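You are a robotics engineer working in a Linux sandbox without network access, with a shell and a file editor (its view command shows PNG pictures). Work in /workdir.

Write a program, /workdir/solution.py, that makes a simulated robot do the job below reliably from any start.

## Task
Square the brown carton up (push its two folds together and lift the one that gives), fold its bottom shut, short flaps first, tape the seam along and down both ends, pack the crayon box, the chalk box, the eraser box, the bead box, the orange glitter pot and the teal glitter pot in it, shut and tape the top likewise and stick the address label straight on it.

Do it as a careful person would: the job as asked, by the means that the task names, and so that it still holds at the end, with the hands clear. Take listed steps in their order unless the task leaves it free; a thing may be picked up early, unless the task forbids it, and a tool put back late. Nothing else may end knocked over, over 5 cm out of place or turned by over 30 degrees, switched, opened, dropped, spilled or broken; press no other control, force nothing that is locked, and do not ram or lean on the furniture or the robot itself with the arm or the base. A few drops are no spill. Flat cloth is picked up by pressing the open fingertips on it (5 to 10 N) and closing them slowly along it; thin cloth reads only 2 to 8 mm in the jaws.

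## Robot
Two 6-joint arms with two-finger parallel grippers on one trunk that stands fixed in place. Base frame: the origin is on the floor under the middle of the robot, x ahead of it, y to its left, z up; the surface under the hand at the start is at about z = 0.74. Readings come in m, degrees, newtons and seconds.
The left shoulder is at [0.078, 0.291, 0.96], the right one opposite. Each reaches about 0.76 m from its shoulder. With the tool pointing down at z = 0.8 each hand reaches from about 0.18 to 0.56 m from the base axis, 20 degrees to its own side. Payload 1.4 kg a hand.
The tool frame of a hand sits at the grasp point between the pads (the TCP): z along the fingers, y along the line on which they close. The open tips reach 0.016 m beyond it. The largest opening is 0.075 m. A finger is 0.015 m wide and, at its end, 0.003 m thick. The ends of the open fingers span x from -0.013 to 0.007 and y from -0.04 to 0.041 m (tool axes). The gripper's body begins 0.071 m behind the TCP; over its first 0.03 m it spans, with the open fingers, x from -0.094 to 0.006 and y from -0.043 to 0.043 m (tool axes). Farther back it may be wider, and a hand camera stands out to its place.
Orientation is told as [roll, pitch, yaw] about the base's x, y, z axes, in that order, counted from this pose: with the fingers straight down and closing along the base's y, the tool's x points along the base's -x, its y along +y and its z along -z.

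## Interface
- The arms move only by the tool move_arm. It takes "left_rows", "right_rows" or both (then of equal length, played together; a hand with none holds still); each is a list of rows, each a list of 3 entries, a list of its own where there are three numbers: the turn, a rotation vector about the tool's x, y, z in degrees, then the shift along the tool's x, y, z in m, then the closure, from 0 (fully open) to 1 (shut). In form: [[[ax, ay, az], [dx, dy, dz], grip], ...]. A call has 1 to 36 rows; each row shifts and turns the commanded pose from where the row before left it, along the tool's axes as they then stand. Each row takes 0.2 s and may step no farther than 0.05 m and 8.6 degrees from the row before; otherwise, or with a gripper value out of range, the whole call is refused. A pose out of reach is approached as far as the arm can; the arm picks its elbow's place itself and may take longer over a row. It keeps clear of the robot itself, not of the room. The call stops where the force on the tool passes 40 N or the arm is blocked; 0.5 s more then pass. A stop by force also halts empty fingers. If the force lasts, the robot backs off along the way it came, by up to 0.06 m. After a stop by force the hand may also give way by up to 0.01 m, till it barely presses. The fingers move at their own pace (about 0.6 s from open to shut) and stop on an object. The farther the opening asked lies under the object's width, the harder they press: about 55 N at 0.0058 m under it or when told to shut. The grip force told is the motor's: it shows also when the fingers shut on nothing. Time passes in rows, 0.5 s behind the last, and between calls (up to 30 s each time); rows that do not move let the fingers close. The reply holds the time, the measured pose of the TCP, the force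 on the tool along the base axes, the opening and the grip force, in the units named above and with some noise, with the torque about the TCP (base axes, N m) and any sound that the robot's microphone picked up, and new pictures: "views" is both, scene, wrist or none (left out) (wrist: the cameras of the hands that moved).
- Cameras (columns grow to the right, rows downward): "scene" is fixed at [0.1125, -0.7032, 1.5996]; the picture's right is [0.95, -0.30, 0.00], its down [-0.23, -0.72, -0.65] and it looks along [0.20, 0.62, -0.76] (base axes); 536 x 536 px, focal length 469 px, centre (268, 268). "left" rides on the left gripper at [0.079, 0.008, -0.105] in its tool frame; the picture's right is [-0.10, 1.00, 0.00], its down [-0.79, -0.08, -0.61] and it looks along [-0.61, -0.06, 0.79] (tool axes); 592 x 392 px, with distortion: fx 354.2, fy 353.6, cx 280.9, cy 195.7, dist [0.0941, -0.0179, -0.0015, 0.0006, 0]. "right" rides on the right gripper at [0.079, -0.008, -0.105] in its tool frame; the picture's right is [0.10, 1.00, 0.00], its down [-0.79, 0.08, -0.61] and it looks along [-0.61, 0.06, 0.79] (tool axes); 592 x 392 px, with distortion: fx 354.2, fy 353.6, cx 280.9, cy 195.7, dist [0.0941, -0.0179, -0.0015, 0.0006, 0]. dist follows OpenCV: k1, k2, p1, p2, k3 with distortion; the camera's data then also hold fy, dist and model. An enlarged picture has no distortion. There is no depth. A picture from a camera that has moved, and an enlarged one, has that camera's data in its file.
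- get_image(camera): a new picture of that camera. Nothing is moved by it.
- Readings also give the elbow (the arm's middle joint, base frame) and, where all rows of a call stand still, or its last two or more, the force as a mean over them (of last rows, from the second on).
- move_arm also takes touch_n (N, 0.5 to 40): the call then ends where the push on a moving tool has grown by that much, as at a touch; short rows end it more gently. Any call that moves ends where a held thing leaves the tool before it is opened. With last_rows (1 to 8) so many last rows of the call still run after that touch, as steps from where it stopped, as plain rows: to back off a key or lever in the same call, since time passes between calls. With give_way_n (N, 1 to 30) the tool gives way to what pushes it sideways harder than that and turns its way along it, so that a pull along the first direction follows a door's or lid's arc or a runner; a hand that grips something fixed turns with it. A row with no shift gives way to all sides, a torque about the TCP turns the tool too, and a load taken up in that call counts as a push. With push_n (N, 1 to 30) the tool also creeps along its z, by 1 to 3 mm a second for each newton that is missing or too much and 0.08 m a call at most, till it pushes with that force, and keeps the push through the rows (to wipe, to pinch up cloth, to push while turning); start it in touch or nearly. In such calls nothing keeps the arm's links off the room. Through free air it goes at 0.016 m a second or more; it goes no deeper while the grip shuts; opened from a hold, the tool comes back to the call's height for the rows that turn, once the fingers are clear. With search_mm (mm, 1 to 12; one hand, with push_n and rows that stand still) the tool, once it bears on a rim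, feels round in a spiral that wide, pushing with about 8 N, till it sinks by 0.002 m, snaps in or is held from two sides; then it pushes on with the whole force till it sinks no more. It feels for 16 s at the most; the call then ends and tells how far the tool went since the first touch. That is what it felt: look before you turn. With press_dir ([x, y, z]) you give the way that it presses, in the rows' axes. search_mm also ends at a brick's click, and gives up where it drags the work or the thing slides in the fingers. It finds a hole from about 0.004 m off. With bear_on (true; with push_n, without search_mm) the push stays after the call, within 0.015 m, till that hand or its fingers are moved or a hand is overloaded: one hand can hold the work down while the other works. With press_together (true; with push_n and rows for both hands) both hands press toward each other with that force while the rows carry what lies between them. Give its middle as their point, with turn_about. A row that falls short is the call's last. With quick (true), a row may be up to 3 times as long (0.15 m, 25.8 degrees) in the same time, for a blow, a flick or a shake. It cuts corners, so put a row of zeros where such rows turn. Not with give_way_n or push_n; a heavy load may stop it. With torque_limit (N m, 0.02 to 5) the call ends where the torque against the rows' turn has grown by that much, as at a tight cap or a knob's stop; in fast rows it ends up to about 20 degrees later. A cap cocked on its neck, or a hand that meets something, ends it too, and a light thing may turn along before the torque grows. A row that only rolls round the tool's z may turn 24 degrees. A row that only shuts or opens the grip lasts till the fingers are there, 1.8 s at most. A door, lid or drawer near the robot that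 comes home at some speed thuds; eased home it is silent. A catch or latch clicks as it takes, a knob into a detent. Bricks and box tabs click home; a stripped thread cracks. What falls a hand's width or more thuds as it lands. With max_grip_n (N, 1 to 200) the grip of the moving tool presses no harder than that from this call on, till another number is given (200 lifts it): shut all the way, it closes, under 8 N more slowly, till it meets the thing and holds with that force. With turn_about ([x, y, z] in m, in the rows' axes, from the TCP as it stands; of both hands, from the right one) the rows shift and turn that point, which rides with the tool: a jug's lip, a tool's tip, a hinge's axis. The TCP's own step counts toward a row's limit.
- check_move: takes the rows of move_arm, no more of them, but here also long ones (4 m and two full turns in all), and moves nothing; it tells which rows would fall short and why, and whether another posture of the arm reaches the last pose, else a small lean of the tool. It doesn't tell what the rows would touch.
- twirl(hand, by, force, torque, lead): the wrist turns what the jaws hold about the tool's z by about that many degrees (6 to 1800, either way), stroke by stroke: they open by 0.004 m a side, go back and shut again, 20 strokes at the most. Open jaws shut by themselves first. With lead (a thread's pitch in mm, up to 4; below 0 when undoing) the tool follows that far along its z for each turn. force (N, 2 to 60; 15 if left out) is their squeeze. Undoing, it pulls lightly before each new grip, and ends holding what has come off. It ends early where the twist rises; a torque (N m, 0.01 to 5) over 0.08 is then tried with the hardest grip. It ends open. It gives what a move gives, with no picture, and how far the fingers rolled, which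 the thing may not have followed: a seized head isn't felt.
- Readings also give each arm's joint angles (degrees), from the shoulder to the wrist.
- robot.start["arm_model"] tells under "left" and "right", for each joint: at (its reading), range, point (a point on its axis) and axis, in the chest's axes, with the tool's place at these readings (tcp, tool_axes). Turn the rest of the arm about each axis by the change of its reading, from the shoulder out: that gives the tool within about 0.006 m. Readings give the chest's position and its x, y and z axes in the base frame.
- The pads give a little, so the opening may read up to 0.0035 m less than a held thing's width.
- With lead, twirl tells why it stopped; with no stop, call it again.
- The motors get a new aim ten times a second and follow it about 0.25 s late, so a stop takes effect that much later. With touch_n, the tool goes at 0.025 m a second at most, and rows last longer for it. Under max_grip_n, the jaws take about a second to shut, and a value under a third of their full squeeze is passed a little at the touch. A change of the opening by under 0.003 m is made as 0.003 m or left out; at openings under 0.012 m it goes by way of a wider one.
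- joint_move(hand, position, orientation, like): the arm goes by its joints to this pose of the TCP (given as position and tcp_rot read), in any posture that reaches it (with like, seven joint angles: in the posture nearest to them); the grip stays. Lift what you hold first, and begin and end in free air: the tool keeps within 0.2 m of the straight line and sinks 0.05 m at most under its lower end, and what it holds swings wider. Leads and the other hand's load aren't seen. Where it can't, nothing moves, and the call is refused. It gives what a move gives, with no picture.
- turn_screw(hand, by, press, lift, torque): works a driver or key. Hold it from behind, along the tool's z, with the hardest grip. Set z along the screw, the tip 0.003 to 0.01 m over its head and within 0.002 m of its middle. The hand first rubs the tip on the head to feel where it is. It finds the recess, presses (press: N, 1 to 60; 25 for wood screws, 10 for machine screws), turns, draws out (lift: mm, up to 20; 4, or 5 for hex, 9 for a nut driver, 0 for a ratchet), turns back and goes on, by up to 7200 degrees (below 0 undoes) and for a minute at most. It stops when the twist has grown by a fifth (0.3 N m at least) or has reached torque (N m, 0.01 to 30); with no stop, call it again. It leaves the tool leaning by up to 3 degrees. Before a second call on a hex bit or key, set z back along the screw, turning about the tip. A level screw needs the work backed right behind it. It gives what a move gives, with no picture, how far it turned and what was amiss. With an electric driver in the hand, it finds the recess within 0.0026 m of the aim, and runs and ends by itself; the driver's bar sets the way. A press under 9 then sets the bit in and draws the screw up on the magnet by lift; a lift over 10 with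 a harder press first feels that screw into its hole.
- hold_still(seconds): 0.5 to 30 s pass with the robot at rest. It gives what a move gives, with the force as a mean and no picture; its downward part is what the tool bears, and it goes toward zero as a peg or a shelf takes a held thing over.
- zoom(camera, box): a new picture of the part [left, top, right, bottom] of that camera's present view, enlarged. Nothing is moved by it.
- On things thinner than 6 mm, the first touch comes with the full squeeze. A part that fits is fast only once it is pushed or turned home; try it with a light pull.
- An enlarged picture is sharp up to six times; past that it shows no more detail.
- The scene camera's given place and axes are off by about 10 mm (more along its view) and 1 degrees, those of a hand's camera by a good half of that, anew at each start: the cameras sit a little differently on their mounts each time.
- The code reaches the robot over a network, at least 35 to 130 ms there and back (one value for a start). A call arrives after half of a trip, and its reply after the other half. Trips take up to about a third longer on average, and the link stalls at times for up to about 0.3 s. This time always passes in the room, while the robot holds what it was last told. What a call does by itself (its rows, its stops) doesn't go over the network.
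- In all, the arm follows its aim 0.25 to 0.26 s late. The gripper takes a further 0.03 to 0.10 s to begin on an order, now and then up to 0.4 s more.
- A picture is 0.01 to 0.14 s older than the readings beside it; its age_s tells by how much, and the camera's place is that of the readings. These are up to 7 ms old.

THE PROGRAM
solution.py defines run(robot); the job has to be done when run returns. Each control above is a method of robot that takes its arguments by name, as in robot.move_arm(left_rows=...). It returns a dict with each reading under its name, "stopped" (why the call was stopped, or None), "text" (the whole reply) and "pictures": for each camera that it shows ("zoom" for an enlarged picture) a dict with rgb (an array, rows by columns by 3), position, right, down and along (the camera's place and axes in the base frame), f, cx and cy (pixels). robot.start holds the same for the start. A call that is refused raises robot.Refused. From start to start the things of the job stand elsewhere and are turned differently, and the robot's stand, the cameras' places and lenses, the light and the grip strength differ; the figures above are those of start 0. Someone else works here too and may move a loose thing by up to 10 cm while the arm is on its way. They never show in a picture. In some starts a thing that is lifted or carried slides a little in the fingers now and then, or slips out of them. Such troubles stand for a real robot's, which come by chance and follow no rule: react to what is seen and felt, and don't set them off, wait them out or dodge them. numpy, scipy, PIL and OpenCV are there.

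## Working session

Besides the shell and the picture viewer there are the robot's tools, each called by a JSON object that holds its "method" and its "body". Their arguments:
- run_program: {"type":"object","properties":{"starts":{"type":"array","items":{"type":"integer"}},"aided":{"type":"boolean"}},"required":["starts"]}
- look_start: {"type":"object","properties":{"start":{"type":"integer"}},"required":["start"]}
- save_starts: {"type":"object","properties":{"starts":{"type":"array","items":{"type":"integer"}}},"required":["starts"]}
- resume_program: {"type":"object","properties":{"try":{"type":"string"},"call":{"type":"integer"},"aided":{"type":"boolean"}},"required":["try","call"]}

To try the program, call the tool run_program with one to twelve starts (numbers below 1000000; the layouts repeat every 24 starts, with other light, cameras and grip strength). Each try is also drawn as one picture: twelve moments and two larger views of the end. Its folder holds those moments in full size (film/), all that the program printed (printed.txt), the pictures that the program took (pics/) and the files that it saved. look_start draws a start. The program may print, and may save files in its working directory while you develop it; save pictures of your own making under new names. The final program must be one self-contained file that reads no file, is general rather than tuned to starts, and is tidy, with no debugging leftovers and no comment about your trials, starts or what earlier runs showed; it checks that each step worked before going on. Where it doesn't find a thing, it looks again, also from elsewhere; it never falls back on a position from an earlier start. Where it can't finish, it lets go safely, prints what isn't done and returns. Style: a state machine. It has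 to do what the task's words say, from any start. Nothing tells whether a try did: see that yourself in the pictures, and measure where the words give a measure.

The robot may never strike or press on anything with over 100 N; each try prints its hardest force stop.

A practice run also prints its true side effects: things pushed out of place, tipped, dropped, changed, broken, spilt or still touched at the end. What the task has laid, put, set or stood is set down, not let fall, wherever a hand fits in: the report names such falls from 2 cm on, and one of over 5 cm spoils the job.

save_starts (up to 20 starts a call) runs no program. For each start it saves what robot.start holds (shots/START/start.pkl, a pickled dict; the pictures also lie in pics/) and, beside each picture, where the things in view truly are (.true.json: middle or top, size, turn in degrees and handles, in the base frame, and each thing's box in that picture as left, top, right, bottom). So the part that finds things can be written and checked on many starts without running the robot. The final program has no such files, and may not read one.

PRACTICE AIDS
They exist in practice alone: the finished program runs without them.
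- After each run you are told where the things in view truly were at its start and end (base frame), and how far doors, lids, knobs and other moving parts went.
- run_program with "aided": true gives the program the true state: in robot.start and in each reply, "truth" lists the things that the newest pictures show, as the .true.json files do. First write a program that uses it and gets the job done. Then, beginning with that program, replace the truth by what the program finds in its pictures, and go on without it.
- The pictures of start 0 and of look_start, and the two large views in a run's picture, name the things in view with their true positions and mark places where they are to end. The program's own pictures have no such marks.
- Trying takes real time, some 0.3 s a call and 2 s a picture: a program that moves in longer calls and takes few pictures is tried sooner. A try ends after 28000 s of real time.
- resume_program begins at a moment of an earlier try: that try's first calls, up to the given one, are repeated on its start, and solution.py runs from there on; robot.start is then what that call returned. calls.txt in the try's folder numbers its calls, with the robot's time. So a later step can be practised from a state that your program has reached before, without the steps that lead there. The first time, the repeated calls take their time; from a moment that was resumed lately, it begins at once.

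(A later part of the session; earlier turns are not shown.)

```bash
cd /workdir && cat src/d_body.py
```

```text
# ---------------------------------------------------------------- moving and looking

STAND = block(BASE, (-.16, -.44, .5), (.16, .44, .935))
MAST = block(BASE, (-.16, -.05, .8), (-.03, .05, 1.7))
CLUTTER = block(BASE, (.15, -1, .5), (1.2, 1, .80))
PARK = {"left": Pose(vec(.24, .56, .95), rot(Z, 40) @ DOWN), "right": Pose(vec(.13, -.6, .95), rot(Z, -62) @ DOWN)}
TABLE_TOP = block(BASE, (.15, -1, .5), (1.2, 1, TABLE))
HAND_ROOM, ELBOW_ROOM, FREE_AIR = .025, .018, .022
FREE = np.zeros(3)
SIGHT = unit(vec(0, -.15, 1))
ATTITUDES = np.array([pointing(toward, tilt, roll) for toward in range(-120, 121, 20) for tilt in (12, 24, 36, 48, 60, 72)
                      for roll in range(-180, 180, 30)])


def crowding(rooms, enough=18):
    """The cost of the poses on a way (last axis) that have less than enough room."""
    return (np.maximum(enough - rooms, 0) ** 2).sum(-1)


def smoothest(rooms, costs=0.0):
    """One attitude for each row of rooms, with room in each and little turning between them."""
    turns = np.degrees(np.arccos(np.clip((np.einsum("aij,bij->ab", ATTITUDES, ATTITUDES) - 1) / 2, -1, 1)))
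    total, choices = 30 * ATTITUDES[:, 2, 2], []
    for cost in crowding(rooms[:, :, None]) + costs:
        steps = total + .04 * turns ** 2
        choices.append(steps.argmin(1))
        total = steps.min(1) + cost
    chosen = [total.argmin()]
    for choice in choices[:0:-1]:
        chosen.insert(0, choice[chosen[0]])
    log("  attitudes", ints([r[c] for r, c in zip(rooms, chosen)]), ints(100 * ATTITUDES[chosen[0], :, 2]), ints(100 * ATTITUDES[chosen[-1], :, 2]))
    return ATTITUDES[chosen]


class Body:
    """Both arms and the cameras, worked in true coordinates."""

    def __init__(self, robot):
        self.robot = robot
        self.arms = {hand: Arm(hand, robot.start) for hand in HANDS}
        self.left, self.right = self.arms["left"], self.arms["right"]
        self.scene = Camera(robot.start["pictures"]["scene"])
        self.scene_error = BASE
        self.gains = {name: colour_gains(Camera(picture).rgb) for name, picture in robot.start["pictures"].items()}
        self.things, self.heard = {}, ""
        self.random = np.random.default_rng(1)

    def read(self, reply):
        for arm in self.arms.values():
            arm.read(reply)
        self.heard += "".join(re.findall("heard:.*", reply["text"]))
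        return reply

    def other(self, hand):
        return self.right if hand == "left" else self.left

    def play(self, paths, **options):
        """Run rows of (motor angles, grip, force) for one or both hands.

        Each joint is told a little more than wanted, to make up for its friction."""
        count = max(len(path) for path in paths.values())
        commands = {hand: [] for hand in paths}
        for hand, path in paths.items():
            arm = self.arms[hand]
            aim, lead = arm.aim, arm.lead
            for q, grip, force in list(path) + [path[-1]] * (count - len(path)):
                pushed = np.clip(lead + 4 * (q - aim), np.minimum(lead, -FRICTION), np.maximum(lead, FRICTION))
                aim, lead, bias = q, pushed, arm.bias_for(q, force)
                p, R, _, _ = chain(hand, np.clip(aim + lead + bias, LIMITS[:, 0] + .5, LIMITS[:, 1] - .5))
                commands[hand].append((Pose(p[0], R[0]), grip, aim, lead, bias, force))
        steps, origins = {hand: [] for hand in paths}, []
        for k in range(count):
            spans = {hand: (commands[hand][k - 1][0] if k else self.arms[hand].sent, commands[hand][k][0])
                     for hand in paths}
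            parts = int(max(max(norm(b.p - a.p) / .0495, norm(rotvec(a.R.T @ b.R)) / 8.5)
                            for a, b in spans.values())) + 1
            origins += [k] * parts
            for hand, (a, b) in spans.items():
                steps[hand] += [(a.toward(b, (n + 1) / parts),) + commands[hand][k][1:] for n in range(parts)]
        for first in range(0, len(origins), 36):
            stopped = self.send({hand: rows[first:first + 36] for hand, rows in steps.items()}, options)
            if stopped:
                harmless = re.search(r"row (\d+).*(the held thing left|short by 0\.00)", stopped)
                if not harmless or any(self.arms[hand].held and self.arms[hand].width < .01 for hand in paths):
                    raise Trouble(stopped[:100])
                done = origins[min(first + int(harmless[1]), len(origins)) - 1] + ("short" in harmless[2])
                if done < count:
                    self.play({hand: path[min(done, len(path) - 1):] for hand, path in paths.items()}, **options)
                return

    def send(self, steps, options):
        """One call of the robot; gives the reason if it ended early."""
        arguments = dict(options)
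        for hand, rows in steps.items():
            arm = self.arms[hand]
            arguments[hand + "_rows"] = []
            for pose, arm.grip, arm.aim, arm.lead, arm.bias, arm.force in rows:
                step = arm.sent.inverse() @ pose
                arguments[hand + "_rows"].append([rotvec(step.R).tolist(), step.p.tolist(), float(arm.grip)])
                arm.sent = pose
        reply = self.read(self.robot.move_arm(**arguments))
        stopped = reply["stopped"] or next((line for line in reply["text"].splitlines() if "out of reach" in line), None)
        if stopped:
            self.left.astray = self.right.astray = True
            for hand in steps:
                arm = self.arms[hand]
                arm.sent, arm.aim, arm.force = read_pose(reply, hand), arm.q, np.zeros(3)
                arm.lead = arm.bias = np.zeros(6)
        return stopped

    def move(self, left=None, right=None, speed=.15, spin=35, **options):
        """Take the hands through poses in straight lines, in step with each other.

        An entry is a pose, a grip, a force to press with, or a tuple of these."""
        ways = {hand: way if isinstance(way, list) else [way]
                for hand, way in (("left", left), ("right", right)) if way is not None}
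        paths = {hand: [] for hand in ways}
        now = {hand: [self.arms[hand].aimed, self.arms[hand].grip, self.arms[hand].force] for hand in ways}
        for k in range(max(len(way) for way in ways.values())):
            goals = {hand: list(now[hand]) for hand in ways}
            for hand, way in ways.items():
                entry = way[min(k, len(way) - 1)]
                for part in entry if type(entry) is tuple else [entry]:
                    goals[hand][0 if isinstance(part, Pose) else 1 + np.ndim(part)] = part
            rows = int(max(max(norm(goals[hand][0].p - now[hand][0].p) / speed,
                               norm(rotvec(now[hand][0].R.T @ goals[hand][0].R)) / spin,
                               norm(goals[hand][2] - now[hand][2]) / 12)
                           for hand in ways) * 5 - 1e-3) + 1
            for hand, (goal, grip, force) in goals.items():
                start, _, before = now[hand]
                paths[hand] += [(start.toward(goal, part), grip, before + part * (force - before))
                                for part in np.arange(1, rows + 1) / rows]
            now = goals
        self.play({hand: list(self.arms[hand].in_joints(path)) for hand, path in paths.items()}, **options)

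    def settle(self, *hands, within=.0015, tries=3):
        """In free air, work off what friction and load have left of the way."""
        for _ in range(tries):
            paths = {}
            for arm in (self.arms[hand] for hand in hands):
                pose, aimed = arm.pose, arm.aimed
                if norm(pose.p - aimed.p) + .002 * norm(rotvec(pose.R.T @ aimed.R)) > within + .001:
                    short = arm.aim - arm.q + WIND_UP * arm.strain
                    way = np.sign(short)
                    enough = np.maximum(way * arm.lead + np.abs(short), np.minimum(
                        .85 * FRICTION, way * arm.strain + 1.7 * FRICTION))
                    arm.lead = np.where(np.abs(short) > .12, way * np.minimum(enough, 4 + arm.weight), arm.lead)
                    paths[arm.hand] = [(arm.aim, arm.grip, arm.force)] * 2
            if not paths:
                return
            self.play(paths)

    def bear(self, hand, way, along=vec(1, 1, 1)):
        """Go through (pose, force) steps against something that yields, pressing harder where the hand lags along these axes."""
        more = np.zeros(3)
        for pose, force in way:
            self.move(**{hand: (pose, force + more)}, speed=.06)
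            more = more + .7 * along * self.arms[hand].wanting; arms("bear", [hand])
            more *= min(1, 5 / (norm(more) + 1e-9))

    def drag(self, lefts, rights, force):
        """Press a thing on the table with both hands and lead it through poses, pulling harder where they lag."""
        pulls = np.zeros((2, 3))
        for poses in [*zip(lefts, rights), (lefts[-1], rights[-1])]:
            self.move(*((pose, pull - force * Z) for pose, pull in zip(poses, pulls)), speed=.05, spin=20); arms("drag")
            pulls = (pulls + .5 * vec(self.left.wanting, self.right.wanting) * vec(1, 1, 0)).clip(-3, 3)

    def clamp(self, lefts, rights, force):
        """Lead a thing between the two hands' fingertips through poses, as long as it stays between them.

        They press along the line between them as it is at each step, or else the soft arms would skew."""
        span = norm(lefts[0] @ TIP - rights[0] @ TIP)
        for left, right in zip([lefts[0], *lefts], [rights[0], *rights]):
            axis = unit(self.left.tip - self.right.tip)
            self.move((left, -force * axis), (right, force * axis), speed=.05, spin=20); arms("clamp")
            if norm(self.left.tip - self.right.tip) < span - .022:
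                return

    def shut(self, hand, force=200):
        """Close the jaws with at most this force, and wait until they are at rest."""
        for _ in range(4):
            before = self.arms[hand].width
            self.move(**{hand: [1] * 3}, max_grip_n=force)
            if before - self.arms[hand].width < .001:
                return

    def wait(self, seconds):
        self.read(self.robot.hold_still(seconds=seconds))

    def clearance(self, hand, q, obstacles, partner=None, width=None, touched=()):
        """For each row of motor angles, the least distance of the arm and its load from things.

        Only the fingertips may meet what is `touched`; `partner` is the other arm's motor angles."""
        middles, radii = self.arms[hand].balls(q, width)
        gaps = [(distance_to(box, middles) - radii).min(1) for box in obstacles]
        gaps += [np.delete(distance_to(box, middles) - radii, TIP_BALLS, 1).min(1) + .004 for box in touched]
        slim = np.minimum(radii[4:], .022)
        gaps += [(distance_to(box, middles[:, 4:]) - slim).min(1) for box in (STAND, MAST)]
        own = np.linalg.norm(middles[:, 9:, None] - middles[:, None, :3], axis=-1)
        gaps.append((own - radii[9:, None] - radii[:3]).min((1, 2)) - .04)
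        if partner is not None:
            theirs, their_radii = self.other(hand).balls(partner)
            apart = np.linalg.norm(middles[:, :, None] - theirs[0], axis=-1)
            mine, other = (size + ELBOW_ROOM * (np.arange(len(size)) < 6) for size in (radii, their_radii))
            gaps.append((apart - mine[:, None] - other).min((1, 2)) - HAND_ROOM)
        return np.min(gaps, 0)

    def ease(self, hand, poses, obstacles=(), **more):
        """For a stack of poses: the room at each, in degrees or millimetres, whichever is less."""
        q = self.arms[hand].angles(poses)
        room = room_in_joints(q)
        hopeful = room > -5
        if hopeful.any():
            room[hopeful] = np.minimum(room[hopeful], 1000 * self.clearance(hand, q[hopeful], obstacles, **more) + 5)
        return room

    def easiest(self, hand, ways, obstacles=(), **more):
        """For ways of equally many poses: the least room on each."""
        poses = stack([pose for way in ways for pose in way])
        return self.ease(hand, poses, obstacles, **more).reshape(len(ways), -1).min(1)

    def rooms(self, hand, points, obstacles, touched):
        """The room for shut fingertips at each point (rows) in each attitude; `touched` has a list for each point."""
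        return np.array([self.ease(hand, tip_at(point, ATTITUDES), obstacles, width=0, touched=there)
                         for point, there in zip(points, touched)])

    def attitude(self, hand, points, obstacles, touched, partners, upright=30):
        """The tool axes with the most room for shut fingertips at these points, wherever the other arm is."""
        rooms = self.rooms(hand, points, obstacles, touched)
        chosen = np.argsort(-np.min(rooms, 0))[:250]
        rooms = [room[chosen] for room in rooms] + [
            self.ease(hand, tip_at(point, ATTITUDES[chosen]), width=0, partner=q) for q in partners for point in points[1:]]
        best = np.argmin(crowding(np.transpose(rooms)) + upright * ATTITUDES[chosen, 2, 2])
        log("  attitude", hand, ints(np.array(rooms)[:, best]), ints(100 * ATTITUDES[chosen[best], :, 2]))
        return ATTITUDES[chosen[best]]

    @property
    def outlines(self):
        """What a hand in free air keeps away from."""
        return [CLUTTER, *(getattr(thing, "hull", thing) for thing in self.things.values())]

    @property
    def surroundings(self):
        """All things but the carton."""
        return [thing for name, thing in self.things.items() if name != "carton"]

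    @property
    def solids(self):
        """The same in detail, for a hand that is in among it."""
        return [TABLE_TOP, *(part for thing in self.things.values() for part in getattr(thing, "panels", [thing]))]

    def way_out(self, hand, q, width=None):
        """Motor angles of a short straight way from these angles into free air."""
        arm, more = self.arms[hand], dict(partner=self.other(hand).q, width=width)
        if self.clearance(hand, q[None], self.outlines, **more)[0] > FREE_AIR:
            return q[None]
        pose, count = arm.pose_at(q), 1500
        mix, scatter, length = self.random.uniform((0, 0, .015), (1, 1, .2), (count, 3)).T[:, :, None]
        shift = length * unit(mix * Z - (1 - mix) * pose.R[:, 2] + .5 * scatter * self.random.normal(size=(count, 3)))
        turn = 2.5 * length * scatter * self.random.normal(size=(count, 3))

        def angles(chosen, parts):
            R = Rotation.from_rotvec((turn[chosen, None] * parts[:, None] ** 2).reshape(-1, 3)).as_matrix()
            tips = pose @ TIP + (shift[chosen, None] * parts[:, None]).reshape(-1, 3)
            return arm.angles(tip_at(tips, R @ pose.R))

        least_room = min(3.0, room_in_joints(q))
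        ends = angles(np.arange(count), np.ones(1))
        lack = np.maximum(FREE_AIR - self.clearance(hand, ends, self.outlines, **more),
                          .01 * (least_room - room_in_joints(ends))).clip(0)
        cost = length[:, 0] + .1 * np.linalg.norm(turn, axis=1) + 20 * lack
        chosen, parts = np.argsort(cost)[:160], np.linspace(0, 1, 11)
        ways = angles(chosen, parts)
        gaps = self.clearance(hand, ways, self.solids, **more).reshape(len(chosen), -1)
        wanted = np.minimum(.015, gaps[:, :1] + .25 * length[chosen] * parts)
        lack = np.maximum(wanted - gaps, .01 * (least_room - room_in_joints(ways).reshape(gaps.shape))).max(1)
        best = np.argmin(cost[chosen] + 20 * lack)
        if lack[best] > .004 or cost[chosen[best]] > .25: log("way_out", hand, "lack %.3f cost %.2f start %.3f" % (lack[best], cost[chosen[best]], gaps[0, 0]))
        return ways.reshape(len(chosen), -1, 6)[best]

    def route(self, hand, start, goal, width=None):
        """Motor angles of a way through free air: straight, or by one or two stops."""
        more = dict(obstacles=self.outlines, partner=self.other(hand).q, width=width)
        ends = np.array([start, goal])
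        at_ends = self.clearance(hand, ends, **more) - .003
        room = min(3.0, *room_in_joints(ends))

        def shortfall(stops):
            q = np.vstack([np.linspace(a, b, int(np.abs(b - a).max() / 2.5) + 2) for a, b in zip(stops, stops[1:])])
            wanted = np.minimum(.03, (at_ends + .0007 * np.abs(q[:, None] - ends).max(-1)).min(1))
            return max((wanted - self.clearance(hand, q, **more)).max(), .01 * (room - room_in_joints(q).min()))

        ways = [[start, goal]]
        for k in range(400):
            spread = vec(20, 22, 22, 25, 18, 10) * (.2 + k / 200)
            parts = [self.random.uniform(.15, .85)] if k % 2 else [.15, .85]
            lifted = spread * (self.random.normal(size=6) - vec(0, .7, .2, .3, 0, 0))
            ways.append([start] + [start + part * (goal - start) + lifted
                                   + .4 * spread * self.random.normal(size=6) for part in parts] + [goal])
        ways.sort(key=lambda stops: sum(norm((b - a) * vec(2, 2, 2, 1, 1, .5)) for a, b in zip(stops, stops[1:])))
        best, least = None, np.inf
        for k in range(1200):
            stops = ways[k] if k < len(ways) else [start, *(
                stop + 5 * self.random.normal(size=6) for stop in (best if len(best) > 2 else ways[1])[1:-1]), goal]
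            lack = shortfall(stops)
            if lack < least:
                best, least = stops, lack
            if least <= .00001 * k:
                return best
        raise Trouble(f"no free way for the {hand} arm")

    def leave(self, hand):
        """Draw the hand out from among things."""
        self.follow(hand, [(self.way_out(hand, self.arms[hand].aim), .45, self.arms[hand].grip)])

    def regain(self, hand):
        """Rows are steps from the commanded pose, which is only roughly known after a stop. So name it outright."""
        arm = self.arms[hand]
        self.leave(hand)
        turn = Rotation.from_matrix(arm.sent.R @ DOWN).as_euler("xyz", degrees=True)
        with suppress(self.robot.Refused):
            reply = self.robot.joint_move(hand=hand, position=arm.sent.p.tolist(), orientation=turn.tolist(), like=arm.joints)
            arm.astray = bool(self.read(reply)["stopped"])

    def travel(self, hand, pose, grip=None, pace=1.0):
        """Go to a pose through free air, round whatever is in the way."""
        arm = self.arms[hand]
        if arm.astray:
            self.regain(hand)
        goal = arm.angles(pose)
        if room_in_joints(goal) < -3:
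            raise Trouble(f"the {hand} arm cannot reach")
        width = None if grip is None else WIDEST * (1 - grip)
        out, into = self.way_out(hand, arm.aim), self.way_out(hand, goal, width)[::-1]
        across = self.route(hand, out[-1], into[0], None if grip is None else max(width, arm.width))
        grip = arm.grip if grip is None else grip
        self.follow(hand, [(out, .45, arm.grip), (np.array(across), pace, grip), (into, .45, grip)])

    def follow(self, hand, legs):
        """Run legs of (stops, pace, grip), straight in the motors' angles from stop to stop."""
        path = []
        for stops, pace, grip in legs:
            if len(stops) < 2:
                continue
            q = np.vstack([np.linspace(a, b, 12, endpoint=False) for a, b in zip(stops, stops[1:])] + [stops[-1]])
            p, R, _, _ = chain(hand, q)
            turns = Rotation.from_matrix(R[:-1].transpose(0, 2, 1) @ R[1:]).magnitude()
            rows = np.max([np.linalg.norm(np.diff(p, axis=0), axis=1) / .042, np.degrees(turns) / 7.5,
                           np.abs(np.diff(q, axis=0)).max(1) / 11], 0) / pace
            rows = np.r_[0, np.cumsum(rows)]
            times = np.r_[np.linspace(0, rows[-1], int(rows[-1]) + 2)[1:], rows[-1]]
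            path += [(vec(*(np.interp(t, rows, joint) for joint in q.T)), grip, FREE) for t in times]
        if path:
            self.play({hand: path})

    def approach(self, hand, pose, grip=None, back=.05):
        """Travel to where a straight run along the fingers leads to the pose."""
        self.travel(hand, drawn_back(pose, back), grip)
        self.settle(hand)

    def park(self, *hands):
        for hand in hands:
            if norm(self.arms[hand].aimed.p - PARK[hand].p) > .03:
                self.travel(hand, PARK[hand])

    def eye(self, hand):
        """The true pose of a hand's camera in the tool's axes."""
        arm = self.arms[hand]
        return Pose(arm.mount.p + arm.errors[16:19], from_rotvec(arm.errors[19:22]) @ arm.mount.R)

    def picture(self, name, box=None):
        """A picture, or an enlarged part of one, in the table's usual colours and with the camera's true pose."""
        if box is None:
            camera = Camera(self.robot.get_image(camera=name)["pictures"][name])
        else:
            camera = Camera(self.robot.zoom(camera=name, box=[int(side) for side in box])["pictures"]["zoom"])
        self.gains[name] = colour_gains(camera.rgb, self.gains[name])
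        if self.gains[name] is not None:
            camera.rgb = camera.rgb * self.gains[name].astype(np.float32)
        camera.pose = self.scene_error @ camera.pose if name == "scene" else self.arms[name].pose @ self.eye(name)
        for arm in self.arms.values():
            middles, radii = arm.balls(arm.q[None])
            camera.hide(middles[0], radii)
        return camera

    def look(self, around, size=.25):
        """The scene camera's picture, enlarged round a point."""
        seen = self.scene.placed(self.scene_error @ self.scene.pose)
        rows, columns = seen.clear.shape
        half = min(seen.f[0] * size / norm(around - seen.pose.p), rows / 2 - 1)
        u, v = np.clip(seen.project(around), half, vec(columns, rows) - half - 1)
        return self.picture("scene", (u - half, v - half, u + half, v + half))

    def overview(self):
        """The scene camera's whole picture at twice its size, pieced together from four."""
        v, u = (side // 2 for side in self.scene.clear.shape)
        pieces = [[self.picture("scene", (left, top, left + u, top + v)) for left in (0, u)] for top in (0, v)]
        camera = pieces[0][0]
        camera.rgb, camera.clear = (np.vstack([np.hstack([getattr(piece, part) for piece in row]) for row in pieces])
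                                    for part in ("rgb", "clear"))
        return camera

    def viewpoint(self, hand, target, distance, R):
        """The tool pose with these axes whose camera has the target over the fingertips."""
        return Pose(target - R @ (self.eye(hand) @ (distance * SIGHT)), R)

    def lookout(self, hand, target, distance, side=Z):
        """The tool pose from which a hand's camera sees a target, from as near and as much from one side as the arm easily gets."""
        arm, views = self.arms[hand], []
        for farther in (0, .25, .5, .8):
            poses = self.viewpoint(hand, target, distance * (1 + farther), ATTITUDES)
            rooms = self.ease(hand, poses, self.outlines, partner=self.other(hand).q)
            costs = (crowding(rooms[:, None], 28) + 300 * ATTITUDES @ self.eye(hand).R @ SIGHT @ unit(side)
                     + .15 * np.abs(arm.angles(poses) - arm.aim).sum(1) + 500 * farther)
            views.append((costs.min(), Pose(poses.p[costs.argmin()], poses.R[costs.argmin()])))
        return min(views, key=lambda view: view[0])[1]

    def view(self, hand, target, distance=.28, side=Z):
        self.travel(hand, self.lookout(hand, target, distance, side), 0)
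        self.wait(.5)
        return self.picture(hand)

    @property
    def idle(self):
        """The hands that neither hold nor press anything."""
        return [hand for hand, arm in self.arms.items() if arm.held is None and not arm.pinching and not arm.force.any()]

    def unblock(self, points):
        """Park the idle hands that hide some of these points from the scene camera."""
        eye = self.scene.pose.p
        for hand in self.idle:
            middles, radii = self.arms[hand].balls(self.arms[hand].q[None])
            if (np.linalg.norm(np.cross(unit(points - eye)[:, None], middles[0] - eye), axis=-1) < radii).any(1).mean() > .08:
                self.park(hand)
```

```bash
cd /workdir && cat src/h_job.py
```

```text
# ---------------------------------------------------------------- laying out the work

def work_spot(card, on_table):
    """The carton as it is to stand: in easy reach, well on the table and clear of the card."""
    def cost(carton):
        return abs(carton.pose.p[0] - .47) + 10 * (max(.11 - on_table(carton.pose.p), 0) + max(.04 - gap(carton.hull, [card]), 0))

    return min((standing(x, -.05 - .5 * max(x - .47, 0), -37) for x in np.arange(.43, .531, .005)), key=cost)


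def work_zones(carton, beside=.14):
    """What must be free round the carton, for the hands and for the gun."""
    ground = level(*carton.pose.p[:2], TABLE, carton.pose.yaw)
    return [block(ground, (-.2, -.14, 0), (.15, beside, .06)), block(ground, (-.2, -.04, 0), (.22, .04, .06))]


def squaring_room(body, flat, work):
    squaring = Squaring(body, flat)
    return min(squaring.room, StandingUp(body, "left", LEFT, squaring.lying(60), work._replace(corner=60)).room)


def squaring_spot(body, flat, work):
    """The place nearest to the flat carton where it can be squared and stood up."""
    places = [level(x, y, TABLE, yaw) for x in (.43, .45, .47, .49) for y in (0, .04, .08, .12) for yaw in (-100, -90, -80)]
    places = [place for place in places if gap(moved(FLAT, place), [body.things["card"]]) > .015]
    places.sort(key=lambda place: norm(place.p - flat.p) + .002 * abs(wrap(place.yaw - flat.yaw)))
    rooms = []
    for place in [flat] + places:
        rooms.append(squaring_room(body, place, work))
        if rooms[-1] > (8 if place is flat else 11):
            break
    log("  squaring rooms", ints(rooms))
    return ([flat] + places)[int(np.argmax(rooms))]


# ---------------------------------------------------------------- the job

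ANY_CARD = block(BASE, (.6, -.45, .7), (1.2, .4, 1.04))
SQUARE, LABEL_ON, GUN_BACK = "square the carton up", "stick the label on", "put the tape gun back"
SHUT_END = {end: f"fold the {end} shut and tape it" for end in ("bottom", "top")}
PACK = {name: f"pack the {name}" for name in GOODS}


class Job:
    """The state machine. Each state does one step, checks it and names the next state.

    After trouble the hands let go and draw back, and the state begins again with a new look."""

    TRIES = {"make_room": 16, "place_flat": 14, "square": 8, "stand_up": 10, "true_up": 6, "crease": 8, "centre": 12, "turn": 10, "pack": 12}
    AFTER_TROUBLE = {"square": "stand_up", "true_up": "stand_up", "fold": "review", "tape": "review", "check_tape": "review",
                     "lean": "review", "pack": "centre"}

    def __init__(self, robot):
        self.body = Body(robot)
        self.eyes = Eyes(self.body)
        self.state, self.visits = "find_carton", Counter()
        self.todo = [SQUARE, SHUT_END["bottom"], *PACK.values(), SHUT_END["top"], LABEL_ON]
        self.flat = self.flat_goal = self.outcomes = self.carton = self.work = None
        self.gun_home = self.gun_rest = self.gun_grip = self.in_hand = None

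    def step(self):
        self.visits[self.state] += 1
        if self.visits[self.state] > self.TRIES.get(self.state, 5):
            print(f"{self.state}: giving up")
            self.state = "return_gun" if GUN_BACK in self.todo and self.state != "return_gun" else None
            return
        try:
            self.state = getattr(self, self.state)()
        except Exception as trouble:
            print(f"{self.state}: {trouble}"); log("TROUBLE", self.state, trouble, where(trouble))
            self.state = self.AFTER_TROUBLE.get(self.state, self.state)
            self.recover()

    def recover(self):
        for _ in range(3):
            try:
                return self.let_go()
            except Exception as trouble:
                print(f"letting go: {trouble}"); log("TROUBLE", "let_go", trouble, where(trouble))

    def let_go(self):
        """Put down what is held, stop pressing, and draw the hands back."""
        body = self.body
        if "gun" not in body.things and self.gun_rest is not None and holds_gun(body):
            self.lay_gun(self.gun_rest)
        if body.left.held is not None and body.left.width > .02:
            self.put_aside()
        for hand, arm in body.arms.items():
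            arm.carry()
            body.move(**{hand: [FREE] + [closure(arm.width + .02)] * 3 * arm.pinching}, max_grip_n=200)
        for hand in HANDS:
            body.leave(hand)
        body.park(*HANDS)

    def done(self, step):
        if step in self.todo:
            self.todo.remove(step)
            self.visits.clear()

    @property
    def end(self):
        """The end of the carton that is being shut."""
        return "bottom" if SHUT_END["bottom"] in self.todo else "top"

    def see_carton(self, *guesses, **doubt):
        guesses = guesses or [self.carton]
        carton = self.eyes.carton(guesses, **doubt) or self.eyes.carton(guesses, **{**doubt, "spread": .05, "turn": 20})
        if carton is None:
            raise Trouble("the carton is not as expected")
        self.carton = carton
        return carton

    # -------------------------------------------------------------- getting ready

    def find_carton(self):
        body = self.body
        body.move(left=0.0, right=0.0)
        body.things["card"] = ANY_CARD
        self.flat = self.eyes.flat()
        self.eyes.seek("card")
        return "calibrate"

    def calibrate(self):
        body, sightings = self.body, {}
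        for hand, arm in body.arms.items():
            sightings[hand] = []
            for pose in calibration_poses(body, hand, self.flat, 11):
                body.travel(hand, pose)
                body.wait(.5)
                camera = body.picture(hand)
                edges = aligned_on_flat(camera, self.flat)
                if edges is not None:
                    sightings[hand].append(Sighting(arm.q - WIND_UP * arm.strain, camera, edges))
            body.park(hand)
        before, self.flat = self.flat, self.eyes.flat(self.flat)
        camera = body.look(self.flat.p, .28)
        edges = aligned_on_flat(camera, self.flat)
        if not near(before, self.flat, .005, 1.5) or edges is None or min(map(len, sightings.values())) < 6:
            return "calibrate"
        self.flat, misfits = calibrate(body, self.flat, sightings, [Sighting(None, camera, edges)]); log("calibrated", {h: len(s) for h, s in sightings.items()}, np.round(misfits, 1), self.flat.p, self.flat.yaw)
        return "survey"

    def survey(self):
        body, eyes = self.body, self.eyes
        eyes.table = None
        missing = eyes.seek("card", "gun", "feeder", *GOODS)
        if missing:
            raise Trouble("not to be seen: " + ", ".join(missing))
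        self.work = work_spot(body.things["card"], eyes.on_table)
        self.flat = eyes.flat(self.flat)
        self.flat_goal = squaring_spot(body, self.flat, self.work); log("  work", self.work.pose.p, "flat", self.flat.p, round(self.flat.yaw), "->", self.flat_goal.p, round(self.flat_goal.yaw))
        return "shift_gun"

    def zones(self, beside=.14):
        """What must be kept free for the steps to come."""
        zones = work_zones(self.work, beside)
        if SQUARE in self.todo:
            zones += [moved(FLAT, frame) for frame in sliding_way(self.flat, self.flat_goal, FLAT, self.body.things["card"])]
            zones.append(block(self.flat_goal, (-.265, -.09, 0), (.225, .11, .06)))
        return zones

    def fetch_gun(self, grip=None):
        """Take the gun up in this grip, or in the plain one that reaches it."""
        body, eyes = self.body, self.eyes
        for _ in range(4):
            gun = eyes.places["gun"] if "gun" in body.things else eyes.find("gun")
            chosen = grip or plain_grip(body, gun)
            over_gun(body, gun, chosen)
            if eyes.confirm("gun", "right") and take_gun(body, eyes.places["gun"], chosen):
                return chosen
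            body.right.carry()
        raise Trouble("the tape gun could not be taken")

    def lay_gun(self, place):
        lay_gun(self.body, place)
        self.eyes.note("gun", place)
        if not self.eyes.confirm("gun", "right"):
            raise Trouble("the tape gun does not lie where it was put")

    def shift_gun(self):
        """Lay the gun out of the way, and turned so that it can be taken for taping."""
        body, eyes = self.body, self.eyes
        self.gun_grip = self.fetch_gun()
        self.gun_rest = eyes.places["gun"]
        if self.gun_home is None:
            self.gun_home = eyes.places["gun"]
            self.todo.append(GUN_BACK)
        self.gun_rest = gun_rest(body, self.gun_grip, self.zones() + body.surroundings, eyes.on_table)
        self.lay_gun(self.gun_rest)
        body.park("right")
        return "make_room"

    def take(self, name, to_pack):
        """Look at one of the goods closely and take it up; tell whether the jaws hold it."""
        body, eyes = self.body, self.eyes
        body.travel("left", body.lookout("left", eyes.places[name].p, .2), 0)
        if not eyes.confirm(name, "left"):
            return False
        place = eyes.places[name]
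        grip, room = best_grip(body, name, place, to_pack)
        if room < 4:
            if not to_pack:
                eyes.note(name, draw_in(body, name, place))
            return False
        over_good(body, name, place, grip)
        if eyes.gone(name, "left"):
            return False
        self.in_hand = name
        if not pick(body, name, place, grip):
            raise Trouble(f"the {name} is not held")
        return True

    def put_aside(self):
        body, good = self.body, GOODS[self.in_hand]
        spots = grid((.27, .18), (.6, .56), .02, TABLE).reshape(-1, 3)
        gaps = np.min([distance_to(zone, spots) for zone in self.zones(.17)] + [self.eyes.on_table(spots)], 0)
        place = set_aside(body, self.in_hand, spots[gaps > good.size[0] / 2 + .025, :2])
        self.eyes.note(self.in_hand, place)

    def make_room(self):
        """Move the goods that lie in the way of the work."""
        for name in GOODS:
            if name not in self.body.things:
                self.eyes.find(name)
            if gap(self.body.things[name], self.zones(.17)) < .008:
                if self.take(name, False):
                    self.put_aside()
                return "make_room"
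        self.body.park("left")
        return "place_flat"

    # -------------------------------------------------------------- opening the carton

    def place_flat(self):
        body = self.body
        self.flat = self.eyes.flat(self.flat)
        if near(self.flat, self.flat_goal, .01, 4) or squaring_room(body, self.flat, self.work) > 8:
            return "square"
        way = sliding_way(self.flat, self.flat_goal, FLAT, body.things["card"])
        self.flat = slide(body, way, FLAT, FLAT_PRESSES)
        body.things["carton"] = moved(FLAT, self.flat)
        body.park(*HANDS)
        return "place_flat"

    def square(self):
        body = self.body
        squaring = Squaring(body, self.flat)
        width, force = ((.012, 18), (.015, 21), (.009, 21))[(self.visits["square"] - 1) % 3]
        self.outcomes = [squaring.lying(60), squaring.lying(35, -.16), squaring.lying(4, -.18)]
        squaring.reach(width)
        if not near(self.eyes.flat(self.flat), self.flat, .006, 2) or not squaring.pop(force):
            return "place_flat"
        body.things["carton"] = self.outcomes[0]
        squaring.open(); dbg("opened")
        return "stand_up"

    def stand_up(self):
        body = self.body
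        body.park("right")
        tube = self.see_carton(*self.outcomes, spread=.025, shear=14)
        if not 15 < tube.corner < 165:
            return "place_flat"
        if tube.pose.R[2, 2] < .5:
            self.carton = self.work._replace(corner=tube.corner)
            self.outcomes = [self.carton, tube, *toppled(self.carton)]
            max((StandingUp(body, hand, LEFT, tube, self.carton) for hand in HANDS), key=lambda plan: min(plan.room, 3)).stand()
        return "true_up"

    def true_up(self):
        """Bring the tube to its spot and square it, with the far flap leaned in as a brace."""
        carton = self.see_carton(spread=.02, turn=10, shear=12)
        lean_far_flap(self.body, carton, truing_shapes(carton, self.work)); dbg("trued")
        self.carton = self.work.folded([FAR], 25)
        self.body.park("left")
        return "crease"

    def crease(self):
        body, carton = self.body, self.see_carton(shear=10, bend=(6, 15, 6, 6))
        if carton.upper[FAR] < 10 or abs(carton.corner - 90) > 16 or not near(carton.pose, self.work.pose, .03, 10):
            return "true_up"
        if carton.upper[FAR] > 42 and abs(carton.corner - 90) < 9:
            self.done(SQUARE)
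            return "centre"
        crease_far_flap(body, carton); dbg("creased")
        self.carton = body.things["carton"] = carton.folded([FAR], 60)._replace(corner=90.0)
        body.park("right")
        return "crease"

    # -------------------------------------------------------------- shutting and taping an end

    def fold(self):
        folding = Folding(self.body, self.eyes, self.carton._replace(corner=90.0))
        if self.carton.upper[LEFT] < 30:
            folding.short_flaps()
        folding.left_flap()
        self.carton = folding.right_flap()
        return "tape"

    def see_flaps(self):
        """See from all sides how the upper flaps stand; tell whether they are shut."""
        self.carton = self.carton._replace(upper=(70.0, 70.0, 25.0, 45.0))
        carton = self.see_carton(views=3, spread=.025, turn=10, shear=4, bend=(25,) * 4)
        if min(carton.upper[RIGHT:]) > 78:
            self.carton = carton._replace(upper=SHUT)
        return self.carton.upper == SHUT

    def review(self):
        return "check_tape" if self.see_flaps() else "centre"

    def tape(self):
        body = self.body
        if not body.left.force.any():
            self.carton = hold_shut(body, self.eyes, self.carton)
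        self.fetch_gun(REVERSED)
        carton = self.see_carton(spread=.008, turn=3, bend=(0, 0, 15, 15))
        if min(carton.upper) < 78:
            raise Trouble("the flaps are not shut")
        carton = self.carton = carton._replace(upper=SHUT)
        taping = Taping(body, carton)
        taping.begin(); dbg("begun")
        taping.hold_down(carton); dbg("held")
        taping.finish(); dbg("cut")
        self.lay_gun(self.gun_rest)
        body.move(left=[FREE, body.left.aimed.shifted(.04 * Z)])
        body.park(*HANDS)
        return "check_tape"

    def check_tape(self):
        if self.eyes.tape_missing(self.see_carton(bend=(0,) * 4)):
            self.see_flaps()
            return "centre"
        end = self.end
        self.done(SHUT_END[end])
        return "turn" if end == "bottom" else "label"

    def turn(self):
        """Tip the carton from its open flaps onto its end, and from there stand it on its bottom."""
        body = self.body
        carton = self.carton = self.eyes.posture(self.carton)
        if carton.pose.R[2, 2] < .5:
            self.carton = standing(*self.work.pose.p[:2], self.work.pose.yaw, lower=SHUT)
            StandingUp(body, "right", FAR, carton, self.carton).stand()
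        elif carton.lower == SHUT:
            if not near(carton.pose, self.work.pose, .01, 3.5):
                self.slide_carton(self.work.pose)
            return "centre"
        elif near(carton.pose, self.work.pose, .03, 12):
            self.carton = postures(carton)[1]
            tip_over(body, carton)
        else:
            self.slide_carton(self.work.pose)
        body.park(*HANDS)
        return "turn"

    def slide_carton(self, goal):
        body, carton = self.body, self.carton
        shape = moved(carton.hull, carton.pose.inverse())
        way = sliding_way(carton.pose, level(*goal.p[:2], carton.pose.p[2], goal.yaw), shape, body.things["card"])
        self.carton = body.things["carton"] = carton._replace(pose=slide(body, way, shape, CARTON_CLAMPS))
        self.see_carton(bend=(6 * (carton.upper != SHUT),) * 4)

    def centre(self):
        if not near(self.carton.pose, self.work.pose, .018, 5.5):
            self.slide_carton(self.work.pose)
            return "centre"
        if self.end == "top" and set(PACK.values()) & set(self.todo):
            return "pack"
        if self.carton.upper == SHUT:
            return "tape"
        return "lean" if self.carton.upper[FAR] < 10 else "fold"

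    def pack(self):
        body, eyes = self.body, self.eyes
        body.park("right")
        name = next(name for name, step in PACK.items() if step in self.todo)
        if name not in body.things and eyes.seek(name):
            body.travel("left", body.lookout("left", self.carton.pose.p, .3), 0)
            if not eyes.in_carton(name, self.carton):
                raise Trouble(f"the {name} is not to be seen")
            self.done(PACK[name])
            return "centre"
        to_pack = best_grip(body, name, eyes.places[name], True)[1] > 6
        if not self.take(name, to_pack):
            return "pack"
        if not to_pack:
            self.put_aside()
            return "pack"
        put_in(body, self.carton, name)
        if eyes.in_carton(name, self.carton) or eyes.seek(name):
            self.done(PACK[name])
        self.see_carton(spread=.006, turn=3); inside_view(self)
        return "centre"

    def lean(self):
        self.body.park("left")
        lean_far_flap(self.body, self.carton)
        self.carton = self.carton.folded([FAR], 25)
        self.body.park("right")
        self.see_carton(bend=(6, 15, 6, 6))
        return "centre"

    # -------------------------------------------------------------- the label, and clearing up

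    def label(self):
        body, eyes = self.body, self.eyes
        body.travel("right", body.lookout("right", eyes.places["feeder"].shifted(.075 * Z).p, .25))
        if not eyes.confirm("feeder", "right"):
            return "label"
        labelling = Labelling(body, eyes.places["feeder"].shifted(.075 * Z), self.carton)
        labelling.take(); label_view(self, labelling, "taken")
        labelling.bring(); label_view(self, labelling, "laid")
        for _ in range(3):
            laid = eyes.label(labelling.place, LAYING[2])
            if laid is None:
                raise Trouble("the label is not in the hand")
            if near(laid, labelling.place, .02, 8):
                break
            labelling.correct(laid)
        labelling.stick()
        labelling.smooth()
        body.park(*HANDS); label_view(self, labelling, "smoothed")
        stuck = eyes.label(labelling.place)
        if stuck and near(stuck, labelling.place, .03, 10):
            self.done(LABEL_ON)
        return "return_gun"

    def return_gun(self):
        body, carton = self.body, self.see_carton(bend=(0,) * 4)

        def in_the_way(shift):
            hull = Block(carton.hull.pose.shifted(shift), carton.hull.half)
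            room = min(1000 * gun_room(self.gun_home, [hull]), grip_rooms(body, [self.gun_home], [self.gun_grip], [hull])[0] + 4)
            return room < (22 if shift.any() else 10) - 15 * (grip_rooms(body, [self.gun_home], [self.gun_grip])[0] < 18)

        shift = next(y * Y for y in np.arange(0, .3, .01) if y > .28 or not in_the_way(y * Y))
        if shift.any():
            self.slide_carton(carton.pose.shifted(shift))
            return "return_gun"
        self.fetch_gun(self.gun_grip)
        self.lay_gun(self.gun_home)
        body.park(*HANDS)
        self.done(GUN_BACK)
        return None


def run(robot):
    job = Job(robot)
    while job.state:
        job.step()
    print("Not done: " + "; ".join(job.todo) if job.todo else "The carton is packed, taped and labelled.")
```

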